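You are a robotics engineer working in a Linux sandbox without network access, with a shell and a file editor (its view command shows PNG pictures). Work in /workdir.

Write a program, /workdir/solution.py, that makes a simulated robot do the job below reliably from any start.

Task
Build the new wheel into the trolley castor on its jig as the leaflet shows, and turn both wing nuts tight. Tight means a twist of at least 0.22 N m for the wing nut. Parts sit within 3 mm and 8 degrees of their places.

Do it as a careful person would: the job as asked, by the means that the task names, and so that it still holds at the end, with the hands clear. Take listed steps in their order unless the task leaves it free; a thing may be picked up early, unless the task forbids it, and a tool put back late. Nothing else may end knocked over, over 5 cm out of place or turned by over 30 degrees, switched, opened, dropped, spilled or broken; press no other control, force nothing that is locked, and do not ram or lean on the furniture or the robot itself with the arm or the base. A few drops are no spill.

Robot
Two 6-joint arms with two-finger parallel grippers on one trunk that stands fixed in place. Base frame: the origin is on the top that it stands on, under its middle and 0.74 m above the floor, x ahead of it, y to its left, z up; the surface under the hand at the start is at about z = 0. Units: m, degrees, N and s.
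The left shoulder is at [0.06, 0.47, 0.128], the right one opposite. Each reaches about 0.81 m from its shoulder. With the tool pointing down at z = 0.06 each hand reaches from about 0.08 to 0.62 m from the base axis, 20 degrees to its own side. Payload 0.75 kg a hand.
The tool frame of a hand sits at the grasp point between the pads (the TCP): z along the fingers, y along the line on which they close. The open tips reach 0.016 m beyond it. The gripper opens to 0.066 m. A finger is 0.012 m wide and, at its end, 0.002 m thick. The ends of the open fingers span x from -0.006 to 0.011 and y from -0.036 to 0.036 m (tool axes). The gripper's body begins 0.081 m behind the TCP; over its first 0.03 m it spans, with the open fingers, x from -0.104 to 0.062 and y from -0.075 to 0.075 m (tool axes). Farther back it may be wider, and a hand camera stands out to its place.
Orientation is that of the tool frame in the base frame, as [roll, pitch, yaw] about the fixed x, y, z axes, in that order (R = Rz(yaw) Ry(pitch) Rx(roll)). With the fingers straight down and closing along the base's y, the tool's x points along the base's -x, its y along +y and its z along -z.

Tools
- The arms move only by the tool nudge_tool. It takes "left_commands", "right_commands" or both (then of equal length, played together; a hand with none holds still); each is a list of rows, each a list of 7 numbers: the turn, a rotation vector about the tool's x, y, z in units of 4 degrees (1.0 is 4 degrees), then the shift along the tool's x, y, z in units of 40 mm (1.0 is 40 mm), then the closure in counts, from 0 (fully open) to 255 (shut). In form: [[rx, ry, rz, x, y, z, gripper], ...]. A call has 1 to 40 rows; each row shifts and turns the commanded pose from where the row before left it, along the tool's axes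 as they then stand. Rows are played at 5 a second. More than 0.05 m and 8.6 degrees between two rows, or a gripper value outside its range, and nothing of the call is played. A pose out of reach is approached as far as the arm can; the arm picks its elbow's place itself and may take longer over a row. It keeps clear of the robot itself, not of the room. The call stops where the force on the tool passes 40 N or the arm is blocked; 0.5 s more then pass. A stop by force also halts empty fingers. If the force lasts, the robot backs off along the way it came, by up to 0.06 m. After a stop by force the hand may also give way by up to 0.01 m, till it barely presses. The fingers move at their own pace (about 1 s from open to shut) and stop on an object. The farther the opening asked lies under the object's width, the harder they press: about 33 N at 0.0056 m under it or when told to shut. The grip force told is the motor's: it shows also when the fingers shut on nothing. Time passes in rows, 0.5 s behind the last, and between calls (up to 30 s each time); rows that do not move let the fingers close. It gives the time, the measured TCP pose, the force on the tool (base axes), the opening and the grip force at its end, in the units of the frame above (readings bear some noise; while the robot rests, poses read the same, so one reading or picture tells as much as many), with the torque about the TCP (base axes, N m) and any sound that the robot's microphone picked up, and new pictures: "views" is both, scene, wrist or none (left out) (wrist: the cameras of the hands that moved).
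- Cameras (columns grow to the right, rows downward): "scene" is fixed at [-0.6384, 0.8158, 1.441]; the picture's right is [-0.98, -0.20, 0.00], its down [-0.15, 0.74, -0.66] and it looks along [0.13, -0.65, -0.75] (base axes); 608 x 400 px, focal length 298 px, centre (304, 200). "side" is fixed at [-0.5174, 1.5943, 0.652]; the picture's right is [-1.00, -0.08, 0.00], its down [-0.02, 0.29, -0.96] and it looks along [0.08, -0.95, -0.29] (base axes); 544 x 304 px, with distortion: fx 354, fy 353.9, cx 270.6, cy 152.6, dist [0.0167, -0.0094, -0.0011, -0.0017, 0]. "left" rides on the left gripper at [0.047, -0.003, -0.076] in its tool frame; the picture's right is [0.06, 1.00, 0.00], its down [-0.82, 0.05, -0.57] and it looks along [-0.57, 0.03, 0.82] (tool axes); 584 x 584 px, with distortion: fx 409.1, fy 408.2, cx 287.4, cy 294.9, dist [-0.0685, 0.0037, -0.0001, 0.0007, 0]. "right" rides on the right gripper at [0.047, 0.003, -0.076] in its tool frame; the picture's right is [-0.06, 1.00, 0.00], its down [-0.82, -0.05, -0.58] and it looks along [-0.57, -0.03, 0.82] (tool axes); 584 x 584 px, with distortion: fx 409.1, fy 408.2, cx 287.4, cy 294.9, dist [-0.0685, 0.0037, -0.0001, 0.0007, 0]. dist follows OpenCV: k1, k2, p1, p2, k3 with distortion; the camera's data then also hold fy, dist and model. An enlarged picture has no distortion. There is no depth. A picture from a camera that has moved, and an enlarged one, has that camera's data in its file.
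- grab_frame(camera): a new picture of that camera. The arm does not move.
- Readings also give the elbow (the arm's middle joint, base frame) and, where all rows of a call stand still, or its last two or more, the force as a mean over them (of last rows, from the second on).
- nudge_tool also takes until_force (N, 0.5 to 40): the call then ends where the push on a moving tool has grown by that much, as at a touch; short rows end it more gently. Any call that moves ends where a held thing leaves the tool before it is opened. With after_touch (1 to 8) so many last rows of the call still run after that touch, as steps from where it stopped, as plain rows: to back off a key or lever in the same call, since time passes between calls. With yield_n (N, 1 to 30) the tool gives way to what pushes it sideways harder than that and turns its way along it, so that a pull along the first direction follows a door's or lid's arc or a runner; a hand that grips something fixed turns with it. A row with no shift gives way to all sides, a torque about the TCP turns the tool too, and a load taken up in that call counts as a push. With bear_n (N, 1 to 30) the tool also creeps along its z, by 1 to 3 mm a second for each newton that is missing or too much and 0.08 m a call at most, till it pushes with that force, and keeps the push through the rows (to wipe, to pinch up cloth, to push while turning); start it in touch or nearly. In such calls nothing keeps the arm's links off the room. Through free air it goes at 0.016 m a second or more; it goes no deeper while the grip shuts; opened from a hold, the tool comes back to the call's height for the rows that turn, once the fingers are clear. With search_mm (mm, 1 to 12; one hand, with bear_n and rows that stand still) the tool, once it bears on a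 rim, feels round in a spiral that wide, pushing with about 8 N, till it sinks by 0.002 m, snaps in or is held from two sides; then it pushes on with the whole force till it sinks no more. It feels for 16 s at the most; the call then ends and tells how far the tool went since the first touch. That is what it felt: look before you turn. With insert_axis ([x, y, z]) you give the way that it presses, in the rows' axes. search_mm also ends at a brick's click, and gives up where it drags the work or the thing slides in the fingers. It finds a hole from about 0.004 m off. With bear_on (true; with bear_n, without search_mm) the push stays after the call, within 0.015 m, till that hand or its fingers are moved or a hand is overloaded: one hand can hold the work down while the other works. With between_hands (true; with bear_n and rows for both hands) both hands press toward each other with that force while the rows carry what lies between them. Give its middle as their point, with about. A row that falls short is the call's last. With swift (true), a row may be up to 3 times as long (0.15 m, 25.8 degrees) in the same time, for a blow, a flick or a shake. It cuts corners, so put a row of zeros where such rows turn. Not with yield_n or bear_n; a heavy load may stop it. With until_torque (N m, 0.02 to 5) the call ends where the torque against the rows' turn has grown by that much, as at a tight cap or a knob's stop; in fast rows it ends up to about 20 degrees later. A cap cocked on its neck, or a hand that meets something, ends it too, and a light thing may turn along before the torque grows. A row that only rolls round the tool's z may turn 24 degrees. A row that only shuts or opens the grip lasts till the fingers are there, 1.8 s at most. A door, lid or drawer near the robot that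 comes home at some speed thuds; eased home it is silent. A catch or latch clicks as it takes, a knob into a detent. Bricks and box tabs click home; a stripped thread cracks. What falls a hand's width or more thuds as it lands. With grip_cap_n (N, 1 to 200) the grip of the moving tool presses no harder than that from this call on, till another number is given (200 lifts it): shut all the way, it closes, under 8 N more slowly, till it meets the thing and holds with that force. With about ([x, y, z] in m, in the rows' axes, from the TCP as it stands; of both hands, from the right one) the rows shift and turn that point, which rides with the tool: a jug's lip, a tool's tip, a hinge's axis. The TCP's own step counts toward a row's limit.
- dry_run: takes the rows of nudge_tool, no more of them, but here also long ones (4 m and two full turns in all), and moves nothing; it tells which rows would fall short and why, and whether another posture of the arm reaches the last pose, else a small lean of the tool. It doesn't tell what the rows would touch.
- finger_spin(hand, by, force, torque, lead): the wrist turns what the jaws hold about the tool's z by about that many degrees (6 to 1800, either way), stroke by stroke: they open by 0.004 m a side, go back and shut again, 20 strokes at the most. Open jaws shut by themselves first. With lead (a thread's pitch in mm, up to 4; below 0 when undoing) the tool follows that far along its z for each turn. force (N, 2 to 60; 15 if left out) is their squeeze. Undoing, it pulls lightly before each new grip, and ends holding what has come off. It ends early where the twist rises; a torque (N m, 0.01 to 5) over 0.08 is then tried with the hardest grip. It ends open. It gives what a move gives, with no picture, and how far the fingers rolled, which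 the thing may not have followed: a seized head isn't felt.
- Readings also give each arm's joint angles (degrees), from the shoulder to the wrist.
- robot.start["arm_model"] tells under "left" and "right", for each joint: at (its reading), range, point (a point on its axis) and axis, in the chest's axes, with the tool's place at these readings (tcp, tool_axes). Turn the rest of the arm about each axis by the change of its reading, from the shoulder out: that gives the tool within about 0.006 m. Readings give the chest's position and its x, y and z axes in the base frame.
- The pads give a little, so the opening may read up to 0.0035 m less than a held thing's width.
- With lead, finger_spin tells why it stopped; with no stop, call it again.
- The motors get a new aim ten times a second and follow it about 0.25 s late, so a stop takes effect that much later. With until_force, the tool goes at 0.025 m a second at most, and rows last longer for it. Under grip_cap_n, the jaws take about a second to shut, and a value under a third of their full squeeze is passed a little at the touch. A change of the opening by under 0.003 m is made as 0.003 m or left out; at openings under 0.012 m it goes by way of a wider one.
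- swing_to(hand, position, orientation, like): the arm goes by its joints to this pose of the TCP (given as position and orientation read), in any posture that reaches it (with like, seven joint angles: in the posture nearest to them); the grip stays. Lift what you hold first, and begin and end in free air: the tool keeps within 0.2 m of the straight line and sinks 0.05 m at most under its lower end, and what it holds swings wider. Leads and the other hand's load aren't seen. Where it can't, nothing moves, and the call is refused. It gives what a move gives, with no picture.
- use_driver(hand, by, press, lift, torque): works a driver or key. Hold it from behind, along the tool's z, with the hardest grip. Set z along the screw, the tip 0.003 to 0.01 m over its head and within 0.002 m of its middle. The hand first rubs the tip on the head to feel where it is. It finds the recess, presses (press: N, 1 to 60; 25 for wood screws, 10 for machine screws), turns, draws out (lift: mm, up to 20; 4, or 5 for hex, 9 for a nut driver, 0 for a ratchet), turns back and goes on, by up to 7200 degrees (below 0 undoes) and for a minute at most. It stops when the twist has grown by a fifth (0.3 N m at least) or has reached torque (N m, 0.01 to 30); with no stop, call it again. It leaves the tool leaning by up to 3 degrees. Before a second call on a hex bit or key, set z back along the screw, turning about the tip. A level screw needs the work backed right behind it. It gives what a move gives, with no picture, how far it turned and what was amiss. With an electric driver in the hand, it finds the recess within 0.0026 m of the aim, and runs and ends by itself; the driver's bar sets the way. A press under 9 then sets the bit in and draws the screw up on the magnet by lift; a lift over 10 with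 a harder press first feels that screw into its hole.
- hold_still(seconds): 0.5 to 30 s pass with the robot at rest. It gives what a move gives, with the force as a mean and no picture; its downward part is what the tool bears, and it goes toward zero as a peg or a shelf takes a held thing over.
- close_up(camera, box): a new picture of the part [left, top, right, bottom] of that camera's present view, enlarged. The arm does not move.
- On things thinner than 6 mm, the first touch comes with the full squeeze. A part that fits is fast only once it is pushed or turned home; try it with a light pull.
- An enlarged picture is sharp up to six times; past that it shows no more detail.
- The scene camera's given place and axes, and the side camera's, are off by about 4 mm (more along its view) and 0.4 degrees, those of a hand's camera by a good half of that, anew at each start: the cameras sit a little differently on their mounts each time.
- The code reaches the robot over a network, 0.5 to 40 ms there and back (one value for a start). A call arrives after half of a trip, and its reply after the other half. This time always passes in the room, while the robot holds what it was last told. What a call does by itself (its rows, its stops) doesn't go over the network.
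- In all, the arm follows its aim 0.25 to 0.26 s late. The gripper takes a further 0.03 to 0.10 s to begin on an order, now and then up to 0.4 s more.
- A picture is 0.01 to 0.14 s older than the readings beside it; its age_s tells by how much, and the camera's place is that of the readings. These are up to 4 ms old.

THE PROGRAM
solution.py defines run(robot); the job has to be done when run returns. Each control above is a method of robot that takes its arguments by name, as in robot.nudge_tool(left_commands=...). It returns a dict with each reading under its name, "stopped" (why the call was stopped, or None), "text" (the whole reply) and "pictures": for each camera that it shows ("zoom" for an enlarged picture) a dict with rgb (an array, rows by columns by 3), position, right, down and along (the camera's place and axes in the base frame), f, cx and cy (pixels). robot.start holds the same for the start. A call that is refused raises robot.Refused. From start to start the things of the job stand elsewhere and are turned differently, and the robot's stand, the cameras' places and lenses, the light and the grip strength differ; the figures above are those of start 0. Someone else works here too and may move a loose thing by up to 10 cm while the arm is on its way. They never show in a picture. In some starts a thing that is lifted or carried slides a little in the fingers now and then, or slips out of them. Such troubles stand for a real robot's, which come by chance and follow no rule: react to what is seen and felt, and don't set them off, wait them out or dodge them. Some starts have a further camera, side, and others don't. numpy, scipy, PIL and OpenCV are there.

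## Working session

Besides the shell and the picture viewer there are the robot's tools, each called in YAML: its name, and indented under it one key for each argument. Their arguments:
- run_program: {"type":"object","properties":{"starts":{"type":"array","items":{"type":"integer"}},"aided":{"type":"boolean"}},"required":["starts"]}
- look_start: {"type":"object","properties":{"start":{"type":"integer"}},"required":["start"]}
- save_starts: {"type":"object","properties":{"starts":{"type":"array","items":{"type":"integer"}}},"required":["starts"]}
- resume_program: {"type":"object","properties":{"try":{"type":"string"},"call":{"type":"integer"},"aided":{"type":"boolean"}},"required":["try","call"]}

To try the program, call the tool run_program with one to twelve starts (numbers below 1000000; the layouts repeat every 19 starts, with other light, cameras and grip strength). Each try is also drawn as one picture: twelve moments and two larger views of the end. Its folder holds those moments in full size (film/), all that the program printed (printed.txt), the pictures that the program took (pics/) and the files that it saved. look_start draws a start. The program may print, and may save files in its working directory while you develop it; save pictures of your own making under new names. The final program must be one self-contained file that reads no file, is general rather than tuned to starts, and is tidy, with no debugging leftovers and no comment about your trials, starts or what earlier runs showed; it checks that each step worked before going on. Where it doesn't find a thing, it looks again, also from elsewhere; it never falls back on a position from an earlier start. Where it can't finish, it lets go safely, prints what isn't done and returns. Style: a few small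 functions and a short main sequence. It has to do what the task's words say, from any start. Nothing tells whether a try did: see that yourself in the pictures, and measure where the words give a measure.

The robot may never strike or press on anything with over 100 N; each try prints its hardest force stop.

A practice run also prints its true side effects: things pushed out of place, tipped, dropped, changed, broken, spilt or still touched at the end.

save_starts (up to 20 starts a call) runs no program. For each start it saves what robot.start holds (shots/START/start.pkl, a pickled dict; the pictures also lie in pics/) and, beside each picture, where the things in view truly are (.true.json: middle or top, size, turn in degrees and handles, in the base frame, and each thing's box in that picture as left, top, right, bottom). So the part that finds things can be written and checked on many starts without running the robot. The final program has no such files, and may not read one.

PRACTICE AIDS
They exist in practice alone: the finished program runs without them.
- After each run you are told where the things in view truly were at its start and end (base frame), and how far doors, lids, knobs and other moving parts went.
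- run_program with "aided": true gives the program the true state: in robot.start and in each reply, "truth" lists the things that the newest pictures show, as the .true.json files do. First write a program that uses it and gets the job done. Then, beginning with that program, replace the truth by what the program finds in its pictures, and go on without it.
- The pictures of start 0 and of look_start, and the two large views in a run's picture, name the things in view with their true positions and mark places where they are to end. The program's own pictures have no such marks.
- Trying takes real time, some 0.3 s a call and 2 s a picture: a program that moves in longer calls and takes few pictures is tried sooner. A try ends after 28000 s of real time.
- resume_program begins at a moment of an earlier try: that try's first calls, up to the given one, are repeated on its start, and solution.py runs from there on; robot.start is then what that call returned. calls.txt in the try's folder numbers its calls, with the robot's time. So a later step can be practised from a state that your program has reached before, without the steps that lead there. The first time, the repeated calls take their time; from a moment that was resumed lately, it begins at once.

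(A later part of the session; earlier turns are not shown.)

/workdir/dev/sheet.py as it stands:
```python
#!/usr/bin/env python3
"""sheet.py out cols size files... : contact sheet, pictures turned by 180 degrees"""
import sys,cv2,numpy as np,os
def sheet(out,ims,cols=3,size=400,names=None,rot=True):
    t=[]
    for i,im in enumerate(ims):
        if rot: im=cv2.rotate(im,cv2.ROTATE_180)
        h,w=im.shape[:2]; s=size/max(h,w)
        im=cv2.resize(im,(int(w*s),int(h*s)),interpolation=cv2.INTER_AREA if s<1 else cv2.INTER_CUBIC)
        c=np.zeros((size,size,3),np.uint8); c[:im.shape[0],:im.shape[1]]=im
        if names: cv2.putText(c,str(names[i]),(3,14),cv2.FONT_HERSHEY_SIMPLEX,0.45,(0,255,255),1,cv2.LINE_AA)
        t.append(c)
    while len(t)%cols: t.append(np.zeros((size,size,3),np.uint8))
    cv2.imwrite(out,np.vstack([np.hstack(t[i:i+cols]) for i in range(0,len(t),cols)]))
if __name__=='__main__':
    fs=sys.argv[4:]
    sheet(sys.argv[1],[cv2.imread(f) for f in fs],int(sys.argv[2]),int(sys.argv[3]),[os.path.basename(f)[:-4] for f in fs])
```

```bash
cd /workdir && cat src/60_find.py src/70_handle.py
```

```text
# ---------------------------------------------------------------- finding parts

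CELL = 4 * MM
TABLE = plan_grid(np.array([0.2, 0.0, 0.0]), 0.68, CELL)[110:240]
CORNERS = ((25, 75, -80), (-25, 75, -80), (-102, 22, -93), (-114, 22, -116), (62, 10, -72), (22, 30, -30))
BODY = np.array([(x, side * y, z) for side in (-1, 1) for x, y, z in CORNERS]) * MM     # the hand, in the tool frame
SLANT = 0.53        # how far the leaflet leans back for its height


def map_value(cells, points):
    """What a map of the table holds under these points."""
    index = np.round((points - TABLE[0, 0])[..., :2] / CELL).astype(int)
    return cells[tuple(np.clip(index, 0, np.array(cells.shape) - 1).T)]


def leaflet_map(wood, seen):
    """How deep each cell lies in the leaflet's place, which begins where the wood is seen to end."""
    def farthest(cells):
        return np.max(TABLE[..., 0] * cv2.morphologyEx(np.uint8(cells), cv2.MORPH_OPEN, disc(3)), 0)

    foot = np.maximum(farthest(wood), 0.35)
    behind = (TABLE[..., 0] > foot) & (farthest(seen > wood) > foot + 20 * MM)
    return cv2.distanceTransform(cv2.dilate(np.uint8(behind), disc(4)), cv2.DIST_L2, 5) * CELL


class Bench:
    """The arms, and what they know of the table."""

    def __init__(self, robot):
        self.robot = robot
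        self.arms = [Arm(robot, "left"), Arm(robot, "right")]
        self.jig = None
        self.built = []         # the parts on the jig, with their poses in its frame
        self.busy = None        # the arm that is not parked
        self.left = None        # where the part of the present step was left lying
        self.tried = []         # the places that were inspected since a part was last found for sure
        self.misses = []        # the tool poses in which a grip failed
        self.attempt = 0        # how often the present step has been begun anew
        self.wood, self.seen = np.zeros((2, *TABLE.shape[:2]), np.uint8)        # cells seen as wood, and seen at all
        self.leaflet = leaflet_map(self.wood, self.seen)
        self.forget()

    def forget(self):
        self.views = []         # wide pictures of the table
        self.room = np.zeros(TABLE.shape[:2], np.float32)       # how far bare table extends round each cell

    def remember(self, view):
        warmth, green = (cv2.GaussianBlur(colour, (0, 0), 2) for colour in (view.warmth, view.green))
        wood = (warmth > -0.075) * (np.abs(green) < 0.06) * view.free
        masks = wood * (warmth < 0.075), wood, view.free
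        bare, wood, seen = (view.sample(mask, view.pixels(TABLE)) for mask in masks)
        self.room = cv2.distanceTransform(bare | (self.room > 0), cv2.DIST_L2, 5) * CELL
        self.wood, self.seen = self.wood | wood, self.seen | seen
        self.leaflet = leaflet_map(self.wood, self.seen)
        self.views.append(view)

    def overhang(self, pose):
        """How far the hand's body reaches into the leaflet, or into the margin round it."""
        body = pose(BODY)
        return map_value(self.leaflet, body - SLANT * body[:, 2:] * X).max()

    def relief(self, points):
        """How high the jig and what is built on it stand at these points."""
        x, y, _ = self.jig.inverse()(np.reshape(points, (-1, 3))).T / MM
        blocks = JIG_BLOCKS + PLATE_BLOCKS * any(kind is PLATE for kind, _ in self.built)
        tops = [top * MM * ((x > x0) & (x < x1) & (y > y0) & (y < y1)) for x0, x1, y0, y1, top in blocks]
        tops += [(pose.t[2] + kind.height) * (np.hypot(x * MM - pose.t[0], y * MM) < kind.radius)
                 for kind, pose in self.built if kind is not PLATE]
        return np.max(tops, 0)

    def may_lie_loose(self, kind, point):
        """Whether a part with its middle at a point would neither sit on a pin nor float over the jig."""
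        pinned = kind is not PLATE and any(norm((point - self.pin(x))[:2]) < 8 * MM for x in (AXLE, STUD))
        ground = np.percentile(self.relief(plan_grid(point, kind.radius, kind.radius / 4)), 80)
        return not pinned and (ground == 0 or point[2] < ground + kind.radius + 6 * MM)

    def use(self, arm):
        if self.busy not in (None, arm):
            park(self.busy)
        self.busy = arm

    def pin(self, x, z=TIP):
        return self.jig((x * MM, 0, z * MM))

    def arm_for(self, point, goal=None):
        """The arm nearest to a point, or of those that reach it the one nearest to a goal."""
        able = [arm for arm in self.arms if arm.distance(point) < 0.555]
        if able and goal is not None:
            return min(able, key=lambda arm: arm.distance(goal))
        return min(self.arms, key=lambda arm: arm.distance(point))


def elbow_room(arm, pose):
    """How far the hand's body stays from the axes of the trunk and of its own shoulder."""
    return min(np.linalg.norm((pose(BODY) - column)[:, :2], axis=1).min() for column in (0 * UP, arm.shoulder))


def clears_robot(arm, pose, spare):
    """Whether the robot lets the arm come down to a pose, with some room to spare."""
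    if elbow_room(arm, pose) > 0.15:
        return True
    column = min((0 * UP, arm.shoulder), key=lambda column: norm(column - pose.t))
    pose = pose.moved(spare * unit((column - pose.t) * [1, 1, 0]))
    start, above, there = (arm.posture(step) for step in (lifted(arm, arm.tool, SAFE), lifted(arm, pose, SAFE), pose))
    if above is None or there is None:
        return False
    rows = arm.rows([arm.angles, *np.linspace(arm.angles if start is None else start, above, 5), there])
    return "meet" not in arm.robot.dry_run(**{f"{arm.name}_commands": rows})["text"]


def awkwardness(bench, arm, pose):
    """The cost of a pose: for a wound-up wrist, and for the hand's body near robot, leaflet, jig or boards."""
    angles, body, room = arm.posture(pose), pose(BODY), elbow_room(arm, pose)
    if angles is None or room < 0.05 or body[:, 2].min() < 8 * MM:
        return np.inf
    bare = map_value(bench.room, body)
    leaflet = max((body[:, 0] - 0.4 * body[:, 2] - np.maximum(np.abs(body[:, 1]) - 0.4, bare)).max() - 0.33, 0)
    leaflet += 10 * bench.overhang(pose)
    jig = np.all(np.abs(bench.jig.inverse()(body)) < [0.12, 0.06, 0.09], axis=1).sum()
    boards = np.sum((body[:, 2] < 24 * MM) & (bare < 12 * MM))
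    return 0.15 * angles[5] ** 2 + 0.3 * angles[3] ** 2 + 60 * leaflet + 60 * max(0.1 - room, 0) + 2 * (jig + boards)


def easiest(bench, arm, poses, cost=lambda pose: 0):
    """The pose of least cost, or None where none is in reach."""
    costs = [awkwardness(bench, arm, pose) + cost(pose) for pose in poses]
    poses = [poses[i] for i in np.argsort(costs) if np.isfinite(costs[i])]
    return next((pose for pose in poses if clears_robot(arm, pose, max(6 - bench.attempt, 1) * MM)), None)


def survey(bench, near):
    """Take wide pictures of the table, the nearest to a point first."""
    aside = 0.03 * (bench.attempt > 0) * about(UP, 137 * bench.attempt) @ X
    spots = [aside + (x, side * y, 0.01) for side in (1, -1)
             for x, y in ((0.27, 0.26), (0.33, 0.39), (0.34, 0.15), (0.15, 0.15), (0.14, 0.31), (0.30, 0.04),
                          (0.17, 0.03), (0.05, 0.22), (0.30, 0.54))]
    spots.sort(key=lambda spot: norm(spot - near))
    for spot in [near] + [spot for spot in spots if norm(spot - near) > 0.04]:
        arm = bench.arm_for(spot)
        pose = viewpoint(arm, spot * [1, 1, 0], 0.3, hand_axes(outward(arm, spot), 12), 20)
        if arm.posture(pose) is not None:
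            bench.use(arm)
            if not arm.holding:
                arm.spread(OPENING)
            travel(arm, pose)
            view = arm.look()
            bench.remember(view)
            note("survey", view=view, spot=spot)  # dev
            yield view


def leaflet_share(view, point, radius):
    """How much of what lies round a point at the table's back has not the colour of table or wood."""
    if point[0] < 0.34:
        return 0
    ring = point + np.vstack([circle(radius / MM + gap, 0, count=24)[:, :3] for gap in (8, 16, 24)]) * MM
    ring = ring[view.shows(ring)]
    return np.mean(view.sample(view.warmth, view.pixels(ring)[:, None]) < -0.1) if len(ring) >= 12 else 1


def candidates(bench, view, kind):
    """The middles of what may be loose parts of a kind in a wide picture, each with its promise."""
    hide_built(view, bench.jig, bench.built)
    found = []
    for point in blobs(view, kind, bench.jig):
        paper = leaflet_share(view, point, kind.radius)
        on_robot = point[0] < -0.06 or norm(point) < 0.07 or min(arm.distance(point) for arm in bench.arms) < 0.11
        pose = None if on_robot or paper > 0.5 else recognise(view, kind, point, 0.3 * kind.radius + 5 * MM)
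        if pose and promise(kind, pose) > 0.44 + 0.6 * paper:
            found.append((promise(kind, pose), pose(kind.middle)))
    return found


def hide_twin(bench, view, kind):
    """Leave out the part that was built in last, if it is of the same kind."""
    hide_built(view, bench.jig, [part for part in bench.built[-1:] if part[0] is kind])


def strays(bench, kind, x):
    """Candidates for a part that fell onto the jig, round a place along it. Likely ones go before those in store."""
    middle = bench.pin(x, 40)
    arm = bench.arm_for(middle)
    bench.use(arm)
    arm.spread(OPENING)
    axes = hand_axes(outward(arm, middle) + wrap(50 * bench.attempt - 50, 130), 18)
    travel(arm, lifted(arm, viewpoint(arm, middle, 0.22, axes, 20), SAFE))
    view = arm.look_closely(middle, 0.17)
    hide_twin(bench, view, kind)
    sample("strays", view, kind, middle=middle)  # dev
    poses = []
    for spot in plan_grid(middle, 0.064, 0.032).reshape(-1, 3):
        tops = bench.relief(plan_grid(spot, 0.016, 0.004))
        for low, high in ((5, 27), (27, 52), (52, 70)):
            level = tops[(tops > low * MM) & (tops < high * MM)]
            if len(level):
                poses.append(recognise(view, kind, np.r_[spot[:2], np.median(level) + kind.height / 2], 18 * MM))
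    found = [(promise(kind, pose), pose(kind.middle)) for pose in poses if pose]
    note("strays", view=view, best=[(round(s, 2), (p * 1e3).round().tolist()) for s, p in sorted(found, key=lambda f: -f[0])[:5]])  # dev
    return [(support + 0.5 * (support > 0.58), point) for support, point in found
            if support > 0.44 and bench.may_lie_loose(kind, point)]


def inspect(bench, arm, kind, point, aside):
    """Look closely at where a part's middle may be, with the hand turned about `aside` from its present way.

    Returns the arm, its picture and the part's pose, or None.
    """
    bench.use(arm)
    highest = bench.relief(plan_grid(point, 0.056, 0.004)).max()
    height = max(kind.height / 2 + 48 * MM + 0.7 * kind.radius, highest + 32 * MM - point[2])
    turns = [hand_axes(outward(arm, point) - arm.side * yaw, pitch) for yaw in range(10, 360, 30) for pitch in (0, 20)]
    pose = easiest(bench, arm, [Pose(R, point - height * R[:, 2]) for R in turns],
                   lambda pose: abs(abs(wrap(pose.yaw - arm.tool.yaw)) - aside) / 100 + (180 - pose.tilt) / 5)
    if pose is None:
        return None
    arm.spread(OPENING)
    travel(arm, pose)
    view = arm.look_closely(point, 2 * kind.radius + 55 * MM)
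    hide_twin(bench, view, kind)
    sample("inspect", view, kind, point=point)  # dev
    part = identify(view, kind, point)
    note("inspect", view=view, kind=kind, pose=part)  # dev
    return (arm, view, part) if part and bench.may_lie_loose(kind, part(kind.middle)) else None


def leads(bench, kind, near):
    """Lists of candidates: where the part was left and from the pictures at hand, then from each new picture."""
    left = [] if bench.left is None else [(2, bench.left)] * 2
    yield left + [found for view in bench.views for found in candidates(bench, view, kind)]
    for looks, view in enumerate(survey(bench, near)):
        found = candidates(bench, view, kind)
        if bench.attempt and looks == (0 if norm(near - bench.jig.t) < 0.14 else 4):
            found += strays(bench, kind, AXLE) + strays(bench, kind, 50)
        yield found


def find(bench, kind, near, goal):
    """Find a loose part, beginning near a point.

    What a new picture shows at a place that was inspected in vain gets a second look, from another side.
    """
    pool = []
    for looks, more in enumerate(leads(bench, kind, near)):
        pool = sorted(pool + more, key=lambda found: found[0])
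        while pool and pool[-1][0] > 0.59 - 0.05 * looks:
            support, point = pool.pop()
            before = sum(norm((point - other)[:2]) < 8 * MM for other in bench.tried)
            if before < (2 if support > 0.55 else 1):
                bench.tried.append(point)
                found = inspect(bench, bench.arm_for(point, goal), kind, point, 75 * before)
                if found:
                    return found
    bench.left, bench.tried = None, []
    raise Trouble(f"no {kind.name} was found")


def free_spot(bench, arms, room):
    """A place of bare table within easy reach of the given arms."""
    near = np.array([0.18, 0.0, 0.0]) if len(arms) > 1 else np.array([0.12, 0.18 * arms[0].side, 0.0])
    reaches = np.array([np.linalg.norm((TABLE - arm.shoulder)[..., :2], axis=2) for arm in arms])
    usable = (reaches.max(0) < (0.545 if len(arms) > 1 else 0.47)) & (reaches.min(0) > 0.26)
    usable &= (np.abs(TABLE[..., 0] - 0.19) < 0.15) & (np.linalg.norm(TABLE, axis=2) > 0.11)
    strain = 0.5 * np.maximum(reaches.max(0) - 0.42, 0) + 0.05 * np.linalg.norm(TABLE - near, axis=2)
    strain += (len(arms) == 1) * np.maximum(0.2 - np.linalg.norm(TABLE, axis=2), 0)
    for looks, _ in enumerate(chain([None], survey(bench, near))):
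        wanted = room + max(30 - 10 * looks, 0) * MM
        worth = np.where(usable & (bench.room > wanted), np.minimum(bench.room, room + 50 * MM) - strain, -np.inf)
        if np.isfinite(worth.max()):
            note("spot", at=TABLE.reshape(-1, 3)[worth.argmax()], room=float(bench.room.ravel()[worth.argmax()]))  # dev
            return TABLE.reshape(-1, 3)[worth.argmax()]
    raise Trouble("no free place on the table was found")


# ---------------------------------------------------------------- taking and setting down

GAP = 4 * MM            # between a part and each finger before they shut
LEANS = (38.0, -47.0)   # how far the hand can pitch close to the table


def is_toppled(kind, part):
    """Whether a part has to be set upright first."""
    return part.tilt > (25 if kind in (WASHER, BEARING) else 45)


def by_hub(kind, axes):
    """Whether fingers that stand so to a nut close on its hub, not on its wings."""
    return kind is NUT and abs(axes[0, 1]) < 0.8


def span(kind, held):
    """How wide a part is between the fingers."""
    return 20 * MM if by_hub(kind, held.R.T) else kind.width


def in_hand(kind, axes):
    """The pose in the tool frame of a part that is gripped with the tool's axes standing so to its own."""
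    ends = np.array([0.5 * MM if kind is NUT else 3 * MM, 0, FINGER_END])
    if by_hub(kind, axes):
        return Pose(axes, UP * 4 * MM - axes @ (ends + 2.5 * MM * X)).inverse()
    return Pose(axes, UP * kind.hold - axes @ ends).inverse()


def righting_grips(kind, part, share):
    """Grips on a toppled part with the hand leaning toward its top, so that a lean the other way rights it."""
    waist, pad = part(UP * (12.3 * MM if kind is NUT else kind.height / 2)), np.array([2.5, 0, 13.0]) * MM
    leans, top = (26, 26), part.axis
    if kind is NUT:
        across = np.cross(UP, part.R[:, 0])
        leans, top = LEANS, across * np.copysign(1, across @ top)
    turns = [hand_axes(heading(top) + yaw, share * lean) for yaw, lean in zip((0, 180), leans)]
    if kind is NUT:
        turns = [align(R[:, 1], part.R[:, 0] * np.sign(part.R[:, 0] @ R[:, 1])) @ R for R in turns]
    return [Pose(R, waist - R @ pad).inverse() @ part for R in turns]


def hub_grips(nut, yaws, lean):
    """Grips on the hub of a toppled nut, for where there is no room at its wings."""
    turns = [hand_axes(nut.yaw + yaw, pitch) for yaw in yaws for pitch in {lean, -lean}]
    return [Pose(R, nut(4.5 * MM * UP) - R @ [3 * MM, 0, 9.5 * MM]).inverse() @ nut for R in turns]


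def makeshift_grips(kind, part):
    """Sets of grips that serve to right a part or to move it to a better place; the best set comes first."""
    across = [(0, 20, 160, 180, 200, 340), (40, 140, 220, 320)] * (kind is NUT)
    if is_toppled(kind, part):
        return ([righting_grips(kind, part, share) for share in (1, 0.75, 0.5, 0, -0.5, -0.75)]
                + [hub_grips(part, yaws, lean) for yaws in across for lean in (0, 15, 30)])
    return [[in_hand(kind, hand_axes(yaw, pitch)) for yaw in yaws for pitch in {lean, -lean}]
            for lean in (0, 15, 30) for yaws in [kind.yaws] + across]


def beside(width, points):
    """Points at both fingers that hold a part, from their x, their distance from the pad and from its end (mm)."""
    one = np.array(list(points)) * [MM, MM, -MM] + [0, width / 2, FINGER_END]
    return np.vstack([one, one * [1, -1, 1]])


def hindrance(bench, kind, part, pose):
    """By how many mm jig and leaflet stand in the way of hand and camera. A like grip that failed counts too."""
    finger = ((x, y, z) for z in range(0, 50, 8) for y in (1 + z / 10, 4 + z / 4, 7 + z / 2.3)
              for x in np.linspace(-2 - z / 2.7, 8.5 + z / 5, 4))
    sight = ((3 + z / 2.5, 3, z) for z in range(12, 70, 6))
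    points = pose(np.vstack([beside(span(kind, pose.inverse() @ part), finger), beside(0, sight)]))
    tops = bench.relief(points)
    alike = sum(1 if pose.axis @ miss.axis > 0.97 else 0.6 for miss in bench.misses
                if norm(pose(PAD) - miss(PAD)) < 10 * MM and abs(pose.R[:, 1] @ miss.R[:, 1]) > 0.85)
    return np.max((tops - points[:, 2])[tops > 0], initial=bench.overhang(pose)) / MM + 4 * alike ** 2


def clutter(view, kind, part):
    """A cost of tool poses, for edges in the picture where the fingers come down."""
    def cost(pose):
        room = beside(span(kind, pose.inverse() @ part), product(range(-5, 12, 2), range(1, 12), (0, 8)))
        return 12 * float(view.sample(edges, view.pixels(pose(room))[:, None]).mean())

    view.hide(kind.hull(part), 1.5 * MM)
    tone = cv2.GaussianBlur(view.tone, (0, 0), 0.5 * MM * view.scale(part.t))
    slope = np.linalg.norm(np.dstack(np.gradient(tone, axis=(0, 1))), axis=2) * MM * view.scale(part.t)
    edges = (np.clip(slope / 0.05 - 0.4, 0, 1) * view.free).astype(np.float32)
    return cost


def sighting_pose(kind, pose):
    """From a tool pose that holds a part on a pin's tip, the one from which the camera sees that tip."""
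    aside = {WHEEL: 0 * X, PLATE: 33 * MM * Y}.get(kind, (kind.radius + 6 * MM) * X)
    return pose.moved(12 * MM * UP - pose.R @ aside * [1, 1, 0])


def placing(bench, arm, kind, held, x, spare=0.0):
    """The best tool pose that holds a part at the height of the pins' tips with some reach to spare, or None."""
    def in_reach(pose):
        farther = pose.moved(spare * unit(pose.t - arm.shoulder))
        steps = sighting_pose(kind, farther), farther.moved(22 * MM * UP)
        return all(arm.posture(step) is not None for step in steps)

    yaws = (0,) if kind is PLATE else range(0, 360, 15)
    poses = [bench.jig @ on_jig(x, TIP, yaw) @ held.inverse() for yaw in yaws]
    return easiest(bench, arm, list(filter(in_reach, poses)),
                   lambda pose: 3 * (kind is not NUT) * (pose.R[:, 1] @ bench.jig.R[:, 0]) ** 4)


def proper_grips(bench, arm, kind, x):
    """Sets of grips with which an upright part can go straight to its pin; the best set comes first."""
    spare = min(7 + 4 * bench.attempt, 20) * MM
    for pitch in (0,) if kind is NUT else (0, -8, 8):
        grips = [in_hand(kind, hand_axes(yaw, pitch)) for yaw in kind.yaws]
        groups = [[held] for held in grips] if kind is PLATE else [grips]
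        yield [held for group in groups if placing(bench, arm, kind, group[0], x, spare) for held in group]


def choose_grip(bench, arm, view, kind, part, x):
    """How a part is to lie in the hand, and whether it can go straight to its pin like that."""
    crowding = clutter(view, kind, part)
    for allowed, ready in product((5, 9, 14, 30, 90), (False,) if is_toppled(kind, part) else (True, False)):
        for grips in proper_grips(bench, arm, kind, x) if ready else makeshift_grips(kind, part):
            poses = [part @ held.inverse() for held in grips]
            poses = [pose for pose in poses if hindrance(bench, kind, part, pose) < allowed
                     and (ready or arm.posture(pose.moved(25 * MM * UP)) is not None)]
            pose = easiest(bench, arm, poses, lambda pose: crowding(pose) + 0.7 * hindrance(bench, kind, part, pose))
            if pose:
                note("hindrance", mm=round(hindrance(bench, kind, part, pose)))  # dev
                return pose.inverse() @ part, ready
    raise Trouble(f"the {kind.name} is out of reach")


def follow_up(view, kind, pose, slack):
    """The pose of a part that is thought to lie within `slack` of a pose, or None."""
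    sample("follow", view, kind, pose=pose)  # dev
    part = home_in(view, kind, pose, slack)
    good = merit(part) > 0.55
    if np.degrees(norm(np.cross(part.axis, pose.axis))) < 2.5:
        level = Pose(align(part.axis, pose.axis) @ part.R, part.t)
        level = level.moved(part(UP * kind.height) - level(UP * kind.height))
        part = refine(view, kind, level, 0.3, (1, 1, 1, 0.05, 0.05, 3))
    note("free", view=view, kind=kind, pose=part)  # dev
    return part if good else None


def let_go(arm, kind, height):
    """Open the fingers a little and lift the hand to a height."""
    arm.ease()
    arm.grip(max(kind.width, arm.opening) + 2 * GAP)
    note("opened", force=arm.force, z=arm.tool.t[2])  # dev
    rise(arm, height, 12 * MM)


def take(bench, arm, kind, part, held):
    """Pick a part up. Returns its pose in the tool frame. Till it has worked, the grip counts as a miss."""
    clear, planned = max(kind.height - kind.hold, 4 * MM) + 9 * MM, part @ held.inverse()
    bench.misses.append(planned)
    bench.use(arm)
    arm.spread(span(kind, held) + 2 * GAP + 4 * MM * is_toppled(kind, part))
    travel(arm, planned.moved((clear + 5 * MM) * UP))
    before = part  # dev
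    part = follow_up(arm.look_closely(part(kind.middle), 2 * kind.radius + 25 * MM), kind, part, 5 * MM)
    if part is None:
        raise Trouble(f"the {kind.name} is no longer where it was")
    note("again", shift=before.step_to(part), support=part.support)  # dev
    bench.tried, pose = [], part @ held.inverse()
    if arm.posture(pose) is None or arm.posture(arm.raised(pose, PAD, clear)) is None:
        pose = planned.moved(pose(PAD) - planned(PAD))
    arm.glide(arm.raised(pose, PAD, clear))
    arm.settle(pose, across=0.8 * MM, stride=3.5 * MM, patience=2)
    arm.ease()
    least = 6 * MM if by_hub(kind, held.R.T) else kind.width - 4.5 * MM
    held = arm.tool.inverse() @ part
    held.t[1] -= held(UP * kind.hold)[1]
    arm.grip(0)
    note("gripped", opening=arm.opening, force=arm.reply[f"{arm.name}_grip_force"])  # dev
    for view in bench.views:
        view.hide(kind.hull(part), 4 * MM)
    gripped = least < arm.opening < kind.width + 1.5 * MM
    if not (gripped and arm.glide(lifted(arm, arm.tool, arm.tool.t[2] + 24 * MM), 5 * MM)):
        let_go(arm, kind, pose.t[2] + 30 * MM)
        raise Trouble(f"the {kind.name} did not come up in the fingers")
    bench.left = None
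    bench.misses.pop()
    return held


def lowering(kind, held, spot, yaw):
    """The tool's pose that stands a held part on a spot, as upright as pitching the hand makes it."""
    if held.axis[2] > 0 and kind not in (NUT, PLATE):
        held = held @ Pose(about(X, 180), UP * kind.height)
    x, y, z = held.axis
    R = hand_axes(yaw, np.clip(heading((-z, x)) * (abs(y) < 0.55), min(LEANS), max(LEANS)))
    ends = np.array([(-2 * MM, 0, FINGER_END), (8.4 * MM, 0, FINGER_END)])
    foot = circle(9 if kind is NUT else kind.width / MM / 2, 0)[:, :3] * MM
    foot = held(np.vstack([foot, foot + min(kind.height, 9 * MM) * UP]))
    return Pose(R, spot - R @ held.t * [1, 1, 0] - UP * ((np.vstack([ends, foot]) @ R[2]).min() + 2.5 * MM))


def set_down(bench, arm, kind, held, spot):
    """Stand a held part on the table; one that may fall over again, so that it is then easy to take."""
    def cost(pose):
        part = pose @ held
        again = min(awkwardness(bench, arm, part @ grip.inverse()) for grip in righting_grips(kind, part, 1))
        return min(again, 6) if part.tilt > 25 else 0

    poses = [lowering(kind, held, spot, yaw) for yaw in range(0, 360, 15)]
    pose = easiest(bench, arm, [pose for pose in poses if arm.posture(pose.moved(0.03 * UP)) is not None], cost)
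    if pose is None:
        raise Trouble(f"the {kind.name} cannot be set down")
    bench.use(arm)
    travel(arm, arm.raised(pose, held.t, 12 * MM))
    arm.settle(pose, held.t, guided=np.inf, stride=2 * MM, patience=2)
    let_go(arm, kind, pose.t[2] + 35 * MM)


def fetch(bench, kind, x, near):
    """Get a part upright into a hand that reaches its pin. Returns that arm and the part's pose in its hand."""
    fitter = bench.arm_for(bench.pin(x))
    for _ in range(6):
        arm, view, part = find(bench, kind, near, bench.pin(x))
        bench.left = part(kind.middle)
        if part.tilt < 2.5:
            part = flat_pose(part.t, part.yaw)
        held, ready = choose_grip(bench, arm, view, kind, part, x)
        note("grip", arm=arm.name, ready=ready, lean=180 - held.tilt)  # dev
        if ready:
            return arm, take(bench, arm, kind, part, held)
        if is_toppled(kind, part):
            spot = free_spot(bench, [arm], 0.05)
        else:
            spot = free_spot(bench, [arm] if arm is fitter else [arm, fitter], kind.radius + 6 * MM)
        set_down(bench, arm, kind, take(bench, arm, kind, part, held), spot)
        near = bench.left = spot + kind.middle
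    raise Trouble(f"the {kind.name} could not be got into the right grip")
```

```bash
cd /workdir && cat src/72_fit.py src/80_steps.py src/90_main.py
```

```text
# ---------------------------------------------------------------- putting parts on the pins

FIRM, LIGHT = 30.0, 7.0     # N as read: the push on a part that fits snugly, and on one that only caught on an edge


def tip_outline(eye):
    return np.vstack([circle(3, 0), flanks(3.87, -7, -1.5, eye)])


def sight_tip(bench, view, x):
    """Correct the jig's place by where the tip of the pin next to `x` is seen. Tells whether it was seen."""
    def worth(pose):
        return pose.support * (pose.seen > 14) - 0.15 * (norm(pose.t - guess.t) > 2.2 * MM)

    tips = [bench.jig @ on_jig(pin, TIP) for pin in (AXLE, STUD) if abs(pin - x) <= HOLES]
    guess = min(tips, key=lambda tip: norm(tip.t - view.camera.t))
    starts = [match(view, tip_outline, [guess], half * MM, 0.15 * MM)[0] for half in (1.5, 4, 11)]
    doubt = (2, 2, 0.02, 0.02, 0.02, 0.02)
    pose = max((fit(view, tip_outline, start, (0.5, 0.3, 0.2), doubt) for start in starts), key=worth)
    note("tip", view=view, outline=tip_outline, pose=pose, shift=pose.t - guess.t)  # dev
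    if worth(pose) > 0.45:
        bench.jig = bench.jig.moved(pose.t - guess.t)
    return worth(pose) > 0.45


def aim(bench, arm, kind, held, x):
    """Look at a held part and at its pin in one picture. Returns its pose in the hand, and whether the pin shows."""
    tip, part = bench.pin(x), arm.tool @ held
    view = arm.look_closely((part.t + tip) / 2 if kind.radius < 0.02 else part.t, 2 * kind.radius + 38 * MM)
    part = follow_up(view, kind, part, 6 * MM)
    if part is None or not arm.holding:
        raise Trouble(f"the {kind.name} is not in the hand as it was")
    note("held", shift=held.step_to(arm.tool.inverse() @ part), support=part.support)  # dev
    if kind is not WHEEL:
        view.hide(kind.hull(part), 0.3 * MM)
    covered = kind is WHEEL and part(UP * kind.height)[2] > tip[2]
    return arm.tool.inverse() @ part, covered or sight_tip(bench, view, x)


def thread(bench, arm, kind, held, x, end):
    """Bring a held part's bore over its pin and down it, to the height `end` if it slides freely."""
    def at(z):
        return bench.jig @ on_jig(x, z, yaw) @ held.inverse()

    pose = placing(bench, arm, kind, held, x)
    if pose is None:
        raise Trouble(f"the pin is out of reach with the {kind.name} held like this")
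    yaw = (pose @ held).yaw - bench.jig.yaw
    aside = 0 * X
    for tries in range(5):
        travel(arm, sighting_pose(kind, at(TIP)).moved(aside))
        held, seen = aim(bench, arm, kind, held, x)
        if not seen:
            aside = 7 * MM * about(UP, outward(arm, arm.tool.t) + 180 + wrap(110 * tries + 70, 180)) @ X
            continue
        top = TIP
        if kind is WHEEL:
            go(arm, at(TIP + 8))
            arm.settle(at(TIP + 4), held.t, across=1.2 * MM)
            arm.glide(at(end + 22), 4 * MM)
            held, top = aim(bench, arm, kind, held, x)[0], end + 12
        go(arm, arm.raised(at(top - 3), held.t, 14 * MM), 8 * MM)
        high = arm.settle(at(end), held.t, guided=(top - 1.5) * MM, stride=2 * MM, patience=4)
        if not arm.holding:
            raise Trouble(f"the {kind.name} left the hand")
        if end + high / MM < top - (1.3 if kind is BEARING else 2.5):
            return
        rise(arm, at(TIP + 12).t[2], 8 * MM)
    raise Trouble(f"the {kind.name} did not go onto its pin")


def press(bench, arm, kind, x, seat, high, push):
    """Push a part down its pin with the finger ends. Returns how far over the top of its place they stop.

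    The push is kept straight, but where the part catches on the pin it is rocked to and fro.
    """
    def at(z):
        return Pose(start.R, bench.pin(x, seat) + UP * (kind.height + z) - start.R @ ends)

    ends, start = np.array([3 * MM, 0, FINGER_END]), arm.tool
    arm.spread(kind.rim)
    arm.glide(arm.raised(at(high), ends, 12 * MM), 6 * MM)
    left = high - 2 * MM + arm.settle(at(high - 2 * MM), ends, across=0.6 * MM, guided=at(high)(ends)[2], patience=2)
    stalls = 0
    for _ in range(60):
        load, before = arm.force[2], left
        rocking = (stalls > 0) * (6 + stalls / 2) * about(UP, 135 * stalls) @ X
        force = min(load, push) * UP + rocking if load > 12 or stalls else arm.force
        arm.bear(at(max(left - (4 if load < push - LIGHT else 2.5) * MM, -3.5 * MM)), force)
        left = arm.tool(ends)[2] - at(0)(ends)[2]
        stalled = before - left < 0.3 * MM
        stalls = stalls + (load > push) if stalled else 0
        note("press", left=left, miss=arm.tool.step_to(at(left)), force=arm.force)  # dev
        if arm.reply["stopped"] or left < -2.5 * MM or stalled and left < min(1 + stalls, 2) * MM or stalls > 8:
            break
    arm.ease()
    rise(arm, start.t[2], 8 * MM)
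    note("risen", miss=arm.tool.step_to(at(left)), force=arm.force)  # dev
    return left


def on_pin(bench, arm, kind, x, seat):
    """The pose in which a part is seen on its pin, or None."""
    arm.grip(OPENING)
    view = arm.look_closely(bench.pin(x, (seat + TIP) / 2) + kind.middle, 2 * kind.radius + 40 * MM)
    sight_tip(bench, view, x)
    yaws = range(0, 180, 10) if kind is NUT else (0,)
    poses = [bench.jig @ on_jig(x, z, yaw) for z in np.arange(seat - 1, TIP + 2) for yaw in yaws]
    for pin in (AXLE, STUD) if kind is not NUT else ():
        view.hide(bench.jig(np.vstack([circle(4, z, pin)[:, :3] for z in (seat + kind.height / MM, TIP)]) * MM), 0)
    sample("placed", view, kind, jig=bench.jig, x=x, seat=seat)  # dev
    step = kind.radius / 40
    best = match(view, kind.outline, poses, max(1.0 * MM, step), step)[:3] + poses[1:2]
    part = max((refine(view, kind, pose, 0.6, (0.5, 0.5, 3, 4, 4, 6)) for pose in best), key=merit)
    note("placed", view=view, kind=kind, pose=part, high=part.t[2] - seat * MM)  # dev
    return part if merit(part) > (0.45 if kind is NUT else 0.6) else None


def push_home(bench, arm, kind, x, seat):
    """See to it that a part on a pin sits right down on its seat. Tells whether it is there at all."""
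    for tries, push in enumerate([FIRM] * 5 if kind is BEARING else [LIGHT, LIGHT, FIRM, LIGHT, FIRM]):
        part = on_pin(bench, arm, kind, x, seat)
        high = part.t[2] - seat * MM if part else (TIP - seat) * MM
        if high < 1.2 * MM:
            return True
        left = press(bench, arm, kind, x, seat, high, push)
        if left < (1 + 0.3 * tries) * MM:
            return bool(part) or left > -1.0 * MM
    raise Stuck(f"the {kind.name} does not go down to its seat")


# ---------------------------------------------------------------- the job

# The leaflet's steps: the part, its place along the jig, and the height of its seat (mm).
LEAFLET = [(GUARD, AXLE, 24), (BEARING, AXLE, 30), (SPACER, AXLE, 37), (WHEEL, AXLE, 30), (BEARING, AXLE, 49),
           (GUARD, AXLE, 56), (PLATE, (AXLE + STUD) / 2, 62.5), (WASHER, AXLE, 65), (WASHER, STUD, 66),
           (NUT, AXLE, 67), (NUT, STUD, 68)]


def finish(bench, arm, kind, x, seat):
    """Seat or tighten a part that is thought to be on its pin. Tells whether it is there."""
    return screw_down(bench, arm, x, seat) if kind is NUT else push_home(bench, arm, kind, x, seat)


def put_on(bench, arm, kind, held, x, seat):
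    """Put a held part onto its pin and let go of it."""
    thread(bench, arm, kind, held, x, {WHEEL: seat, PLATE: seat, BEARING: TIP - 7, NUT: TIP - 8}.get(kind, TIP - 12))
    if kind is NUT:
        roll(arm, 130, 15, until_torque=0.15)
    else:
        let_go(arm, kind, (TIP + 30) * MM)


def empty_hands(bench, kind):
    """Set down what a hand still holds. Returns where, or else where that hand was."""
    for arm in bench.arms:
        if arm.holding:
            spot = free_spot(bench, [arm], kind.radius + 10 * MM)
            set_down(bench, arm, kind, in_hand(kind, hand_axes(0)), spot)
            return spot
    return bench.busy.tool.t * [1, 1, 0]


def check_jig(bench):
    """Sight the jig anew, for it stands loose."""
    arm = bench.arm_for(bench.jig.t)
    bench.use(arm)
    arm.spread(OPENING)
    for yaw, distance in ((0, 0.26), (-50, 0.3), (50, 0.3)):
        pose = viewpoint(arm, bench.jig.t, distance, hand_axes(outward(arm, bench.jig.t) + yaw))
        travel(arm, lifted(arm, pose, SAFE))
        seen = sight_jig(arm, bench.jig, bench.built)
        note("jig", pose=seen, shift=seen and bench.jig.step_to(seen))  # dev
        if seen:
            shift = max(norm((seen((x * MM, 0, 0)) - bench.pin(x))[:2]) for x in (AXLE, STUD))
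            if shift > 3 * MM or abs(wrap(seen.yaw - bench.jig.yaw)) > 1:
                bench.jig = flat_pose(seen.t * [1, 1, 0], seen.yaw)
            return


def is_on(bench, kind, x, seat):
    """Look whether a part that left the hand is on its pin, and if so finish with it."""
    arm = bench.arm_for(bench.pin(x))
    bench.use(arm)
    poses = [Pose(hand_axes(bench.jig.yaw + yaw), bench.pin(x, TIP + 35)) for yaw in (0, 180)]
    travel(arm, easiest(bench, arm, poses) or poses[0])
    return bool(on_pin(bench, arm, kind, x, seat)) and finish(bench, arm, kind, x, seat)


def build_in(bench, kind, x, seat):
    """Do one step of the leaflet, beginning anew after a mishap."""
    near = np.array([0.14, -0.26, 0] if kind is NUT else [0.27, 0.26 if kind in (GUARD, BEARING, SPACER) else -0.26, 0])
    brought = False
    for bench.attempt in range(10):
        try:
            if bench.attempt:
                bench.forget()
                near = empty_hands(bench, kind)
            if brought or kind is NUT:
                check_jig(bench)
            if brought and is_on(bench, kind, x, seat):
                return
            brought = False
            arm, held = fetch(bench, kind, x, near)
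            brought = True
            put_on(bench, arm, kind, held, x, seat)
            if finish(bench, arm, kind, x, seat):
                return
        except Trouble as trouble:
            print(f"Trying again: {trouble}")
            note("TROUBLE", why=str(trouble), at=bench.busy.tool.t)  # dev
    raise Stuck(f"the {kind.name} could not be built in")


def withdraw(bench, kind):
    """Let go safely and take the hands clear."""
    try:
        if bench.busy:
            empty_hands(bench, kind)
            park(bench.busy)
    except (Trouble, bench.robot.Refused) as trouble:
        print(f"The hands could not be taken clear: {trouble}")


def run(robot):
    robot = Logged(robot)  # dev
    bench = Bench(robot)
    kind = LEAFLET[0][0]
    try:
        bench.jig = get_bearings(bench.arms)
        for kind, x, seat in LEAFLET:
            note("=====", kind=kind); checkpoint(bench, step=len(bench.built))  # dev
            build_in(bench, kind, x, seat)
            bench.built.append((kind, on_jig(x, seat)))
        print("The castor is built and both wing nuts are tight.")
    except (Trouble, Stuck, robot.Refused) as trouble:
        print(f"Stopped: {trouble}. Not built in:", ", ".join(step[0].name for step in LEAFLET[len(bench.built):]))
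    withdraw(bench, kind)
```

```bash
cd /workdir && cat runs/048_start1141/printed.txt; sed -n 30,110p runs/048_start1141/calls.txt; ls runs/048_start1141/pics | head -60; ls runs/050_start1141
```

```text
Trying again: the left arm was stopped in row 6 (left hand): the held thing left the tool; the commanded pose is now the measured one
Trying again: no thread guard was found
Trying again: no thread guard was found
Trying again: no thread guard was found
Trying again: no thread guard was found
Trying again: no thread guard was found
Trying again: no thread guard was found
Trying again: no thread guard was found
Trying again: no thread guard was found
Trying again: no thread guard was found
Trying again: no thread guard was found
Stopped: the thread guard could not be built in. Not built in: thread guard, side plate, washer, washer, wing nut, wing nut
30 65.8 s nudge_tool
31 65.8 s grab_frame
32 74.3 s nudge_tool
33 74.4 s grab_frame
34 77.5 s nudge_tool
35 77.5 s grab_frame
36 82.2 s nudge_tool
37 85.0 s nudge_tool
38 85.0 s grab_frame
39 87.1 s nudge_tool
40 88.1 s nudge_tool
41 88.1 s close_up
42 89.3 s nudge_tool
43 90.5 s nudge_tool
44 91.7 s nudge_tool
45 91.7 s close_up
46 92.5 s nudge_tool
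47 93.3 s nudge_tool
48 94.0 s nudge_tool
49 94.8 s nudge_tool
50 95.5 s nudge_tool
51 96.3 s nudge_tool
52 98.0 s nudge_tool
53 100.1 s nudge_tool
54 101.3 s nudge_tool
55 106.3 s nudge_tool
56 107.3 s nudge_tool
57 107.3 s close_up
58 109.5 s nudge_tool
59 110.2 s nudge_tool
60 117.0 s nudge_tool
61 120.8 s nudge_tool
62 120.8 s grab_frame
63 123.5 s nudge_tool
64 124.3 s nudge_tool
65 125.0 s nudge_tool
66 125.1 s close_up
67 126.0 s nudge_tool
68 126.7 s nudge_tool
69 131.1 s nudge_tool
70 135.3 s nudge_tool
71 135.3 s grab_frame
72 139.5 s nudge_tool
73 144.9 s nudge_tool
74 144.9 s close_up
75 147.0 s nudge_tool
76 147.0 s close_up
77 151.6 s nudge_tool
78 155.6 s nudge_tool
79 156.6 s nudge_tool
80 156.6 s close_up
81 157.8 s nudge_tool
82 160.1 s nudge_tool
83 161.2 s nudge_tool
84 161.3 s close_up
85 162.1 s nudge_tool
86 162.8 s nudge_tool
87 163.6 s nudge_tool
88 164.3 s nudge_tool
89 165.1 s nudge_tool
90 165.8 s nudge_tool
91 166.6 s nudge_tool
92 167.3 s nudge_tool
93 168.9 s nudge_tool
94 171.1 s nudge_tool
95 172.3 s nudge_tool
96 177.3 s nudge_tool
97 178.2 s nudge_tool
98 178.2 s close_up
99 180.4 s nudge_tool
100 181.1 s nudge_tool
101 182.1 s nudge_tool
102 182.8 s nudge_tool
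103 183.6 s nudge_tool
104 184.3 s nudge_tool
105 185.0 s nudge_tool
106 185.8 s nudge_tool
107 186.5 s nudge_tool
108 187.3 s nudge_tool
109 188.0 s nudge_tool
110 188.8 s nudge_tool
000_left.json
000_left.png
000_right.json
000_right.png
000_scene.json
000_scene.png
000_side.json
000_side.png
002_left.json
002_left.png
005_right.json
005_right.png
007_left.json
007_left.png
010_left.json
010_left.png
012_left.json
012_left.png
015_left.json
015_left.png
017_left.json
017_left.png
020_left.json
020_left.png
023_left.json
023_left.png
025_left.json
025_left.png
029_right.json
029_right.png
032_right.json
032_right.png
035_right.json
035_right.png
037_right.json
037_right.png
040_right.json
040_right.png
043_right.json
043_right.png
045_right.json
045_right.png
049_left.json
049_left.png
053_zoom.json
053_zoom.png
057_zoom.json
057_zoom.png
072_zoom.json
072_zoom.png
078_right.json
078_right.png
083_zoom.json
083_zoom.png
089_left.json
089_left.png
093_zoom.json
093_zoom.png
096_zoom.json
096_zoom.png
calls.txt
film
film.png
log.pkl
notes.txt
pics
printed.txt
solution.py
state_36.pkl
```

```bash
cd /workdir && ls runs/048_start1141/pics/*.png | sed -n 22,45p; P=runs/048_start1141/pics; python3 dev/sheet.py pics/a.png 3 600 $P/072_zoom.png $P/078_right.png $P/083_zoom.png $P/089_left.png $P/093_zoom.png $P/096_zoom.png; cat dev/lf5.py dev/lf6.py
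```

```text
runs/048_start1141/pics/049_left.png
runs/048_start1141/pics/053_zoom.png
runs/048_start1141/pics/057_zoom.png
runs/048_start1141/pics/072_zoom.png
runs/048_start1141/pics/078_right.png
runs/048_start1141/pics/083_zoom.png
runs/048_start1141/pics/089_left.png
runs/048_start1141/pics/093_zoom.png
runs/048_start1141/pics/096_zoom.png
runs/048_start1141/pics/1002_zoom.png
runs/048_start1141/pics/1005_right.png
runs/048_start1141/pics/1007_right.png
runs/048_start1141/pics/1010_zoom.png
runs/048_start1141/pics/1013_right.png
runs/048_start1141/pics/1015_right.png
runs/048_start1141/pics/1018_zoom.png
runs/048_start1141/pics/101_zoom.png
runs/048_start1141/pics/1021_right.png
runs/048_start1141/pics/1023_right.png
runs/048_start1141/pics/1025_right.png
runs/048_start1141/pics/1027_right.png
runs/048_start1141/pics/1029_right.png
runs/048_start1141/pics/1031_right.png
runs/048_start1141/pics/1033_right.png
from rp import *
import json
st=pickle.load(open('/workdir/runs/044_start950/state_36.pkl','rb'))
class R: start=full(st['start'])
b=Bench(R); b.jig=Pose(*st['jig']); b.built=[(KINDS[n],Pose(R_,t)) for n,R_,t in st['built']][:9]
raw=[a.mount for a in b.arms]
for arm,a in zip(b.arms,st['arms']): arm.neutral,arm.mount=a['neutral'],Pose(*a['mount'])
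def view(name,i):
    p=json.load(open(f'/workdir/runs/041_start950/pics/{name}.json')); p['rgb']=cv2.imread(f'/workdir/runs/041_start950/pics/{name}.png')[...,::-1].copy()
    arm=b.arms[i]; arm.offsets=np.zeros(6); arm.angles=arm.posture(picture_camera(p)@raw[i].inverse(),0.1); arm.offsets=st['arms'][i]['offsets']
    return arm.view_of(p)
v=view('803_zoom',0); middle=b.pin(AXLE,40); print('pin',b.pin(AXLE))
out=[]
for spot in plan_grid(middle, 0.064, 0.032).reshape(-1, 3):
    tops = b.relief(plan_grid(spot, 0.016, 0.004))
    for low, high in ((5, 27), (27, 52), (52, 70)):
        level = tops[(tops > low * MM) & (tops < high * MM)]
        if len(level):
            p=recognise(v, NUT, np.r_[spot[:2], np.median(level) + NUT.height / 2], 18 * MM)
            if p: out.append(p)
out.sort(key=lambda p:-p.support)
for p in out[:5]: print(round(p.support,2),p.seen,round(p.tilt),((p(NUT.middle)-b.pin(AXLE,0))*1e3).round(1),b.may_lie_loose(NUT,p(NUT.middle)))
ims=[show(v,NUT.outline,out[0])]
for name,i in (('787_zoom',0),('798_zoom',0),('812_zoom',0)):
    v=view(name,i); p=identify(v,NUT,b.pin(AXLE-10,72)); q=p or recognise(v,NUT,b.pin(AXLE-10,72),18*MM,True)
    print(name,bool(p),q and (round(merit(q),2),round(q.tilt),((q(NUT.middle)-b.pin(AXLE,0))*1e3).round(1),b.may_lie_loose(NUT,q(NUT.middle))))
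    ims.append(show(v,NUT.outline,q))
cv2.imwrite('/workdir/pics/stray950.png',np.hstack([cv2.resize(i,(420,420),interpolation=cv2.INTER_AREA) for i in ims]))
NUT.turns=list(NUT.turns)[:1]+[about(UP,y)@about(X,t) for t in (30,45,60,75,90,105) for y in range(0,360,8)]
for name,i in (('803_zoom',0),('787_zoom',0),('798_zoom',0),('812_zoom',0)):
    v=view(name,i); qs=[recognise(v,NUT,b.pin(AXLE-12,z),14*MM,True) for z in (72,77)]; q=max([q for q in qs if q],key=merit); q=polish(v,NUT,q)
    print(name,q and (round(merit(q),2),round(q.tilt),round(np.degrees(np.arcsin(q.R[2,0]))),((q(NUT.middle)-b.pin(AXLE,0))*1e3).round(1),b.may_lie_loose(NUT,q(NUT.middle))))
    ims.append(show(v,NUT.outline,q))
ims=[cv2.resize(i,(400,400),interpolation=cv2.INTER_AREA) for i in ims]
cv2.imwrite('/workdir/pics/stray950.png',np.vstack([np.hstack(ims[:4]),np.hstack(ims[4:])]))
from rp import *
import json
st=pickle.load(open('/workdir/runs/044_start950/state_36.pkl','rb'))
class R: start=full(st['start'])
b=Bench(R); b.jig=Pose(*st['jig']); b.built=[(KINDS[n],Pose(R_,t)) for n,R_,t in st['built']][:9]
raw=[a.mount for a in b.arms]
for arm,a in zip(b.arms,st['arms']): arm.neutral,arm.mount=a['neutral'],Pose(*a['mount'])
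def view(name,i):
    p=json.load(open(f'/workdir/runs/041_start950/pics/{name}.json')); p['rgb']=cv2.imread(f'/workdir/runs/041_start950/pics/{name}.png')[...,::-1].copy()
    arm=b.arms[i]; arm.offsets=np.zeros(6); arm.angles=arm.posture(picture_camera(p)@raw[i].inverse(),0.1); arm.offsets=st['arms'][i]['offsets']
    return arm.view_of(p)
v=view('803_zoom',0); middle=b.pin(AXLE,40); print('pin',b.pin(AXLE))
out=[]
for spot in plan_grid(middle, 0.064, 0.032).reshape(-1, 3):
    tops = b.relief(plan_grid(spot, 0.016, 0.004))
    for low, high in ((5, 27), (27, 52), (52, 70)):
        level = tops[(tops > low * MM) & (tops < high * MM)]
        if len(level):
            p=recognise(v, NUT, np.r_[spot[:2], np.median(level) + NUT.height / 2], 18 * MM)
            if p: out.append(p)
out.sort(key=lambda p:-p.support)
for p in out[:5]: print(round(p.support,2),p.seen,round(p.tilt),((p(NUT.middle)-b.pin(AXLE,0))*1e3).round(1),b.may_lie_loose(NUT,p(NUT.middle)))
ims=[show(v,NUT.outline,out[0])]
for name,i in (('787_zoom',0),('798_zoom',0),('812_zoom',0)):
    v=view(name,i); p=identify(v,NUT,b.pin(AXLE-10,72)); q=p or recognise(v,NUT,b.pin(AXLE-10,72),18*MM,True)
    print(name,bool(p),q and (round(merit(q),2),round(q.tilt),((q(NUT.middle)-b.pin(AXLE,0))*1e3).round(1),b.may_lie_loose(NUT,q(NUT.middle))))
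    ims.append(show(v,NUT.outline,q))
cv2.imwrite('/workdir/pics/stray950.png',np.hstack([cv2.resize(i,(420,420),interpolation=cv2.INTER_AREA) for i in ims]))
```

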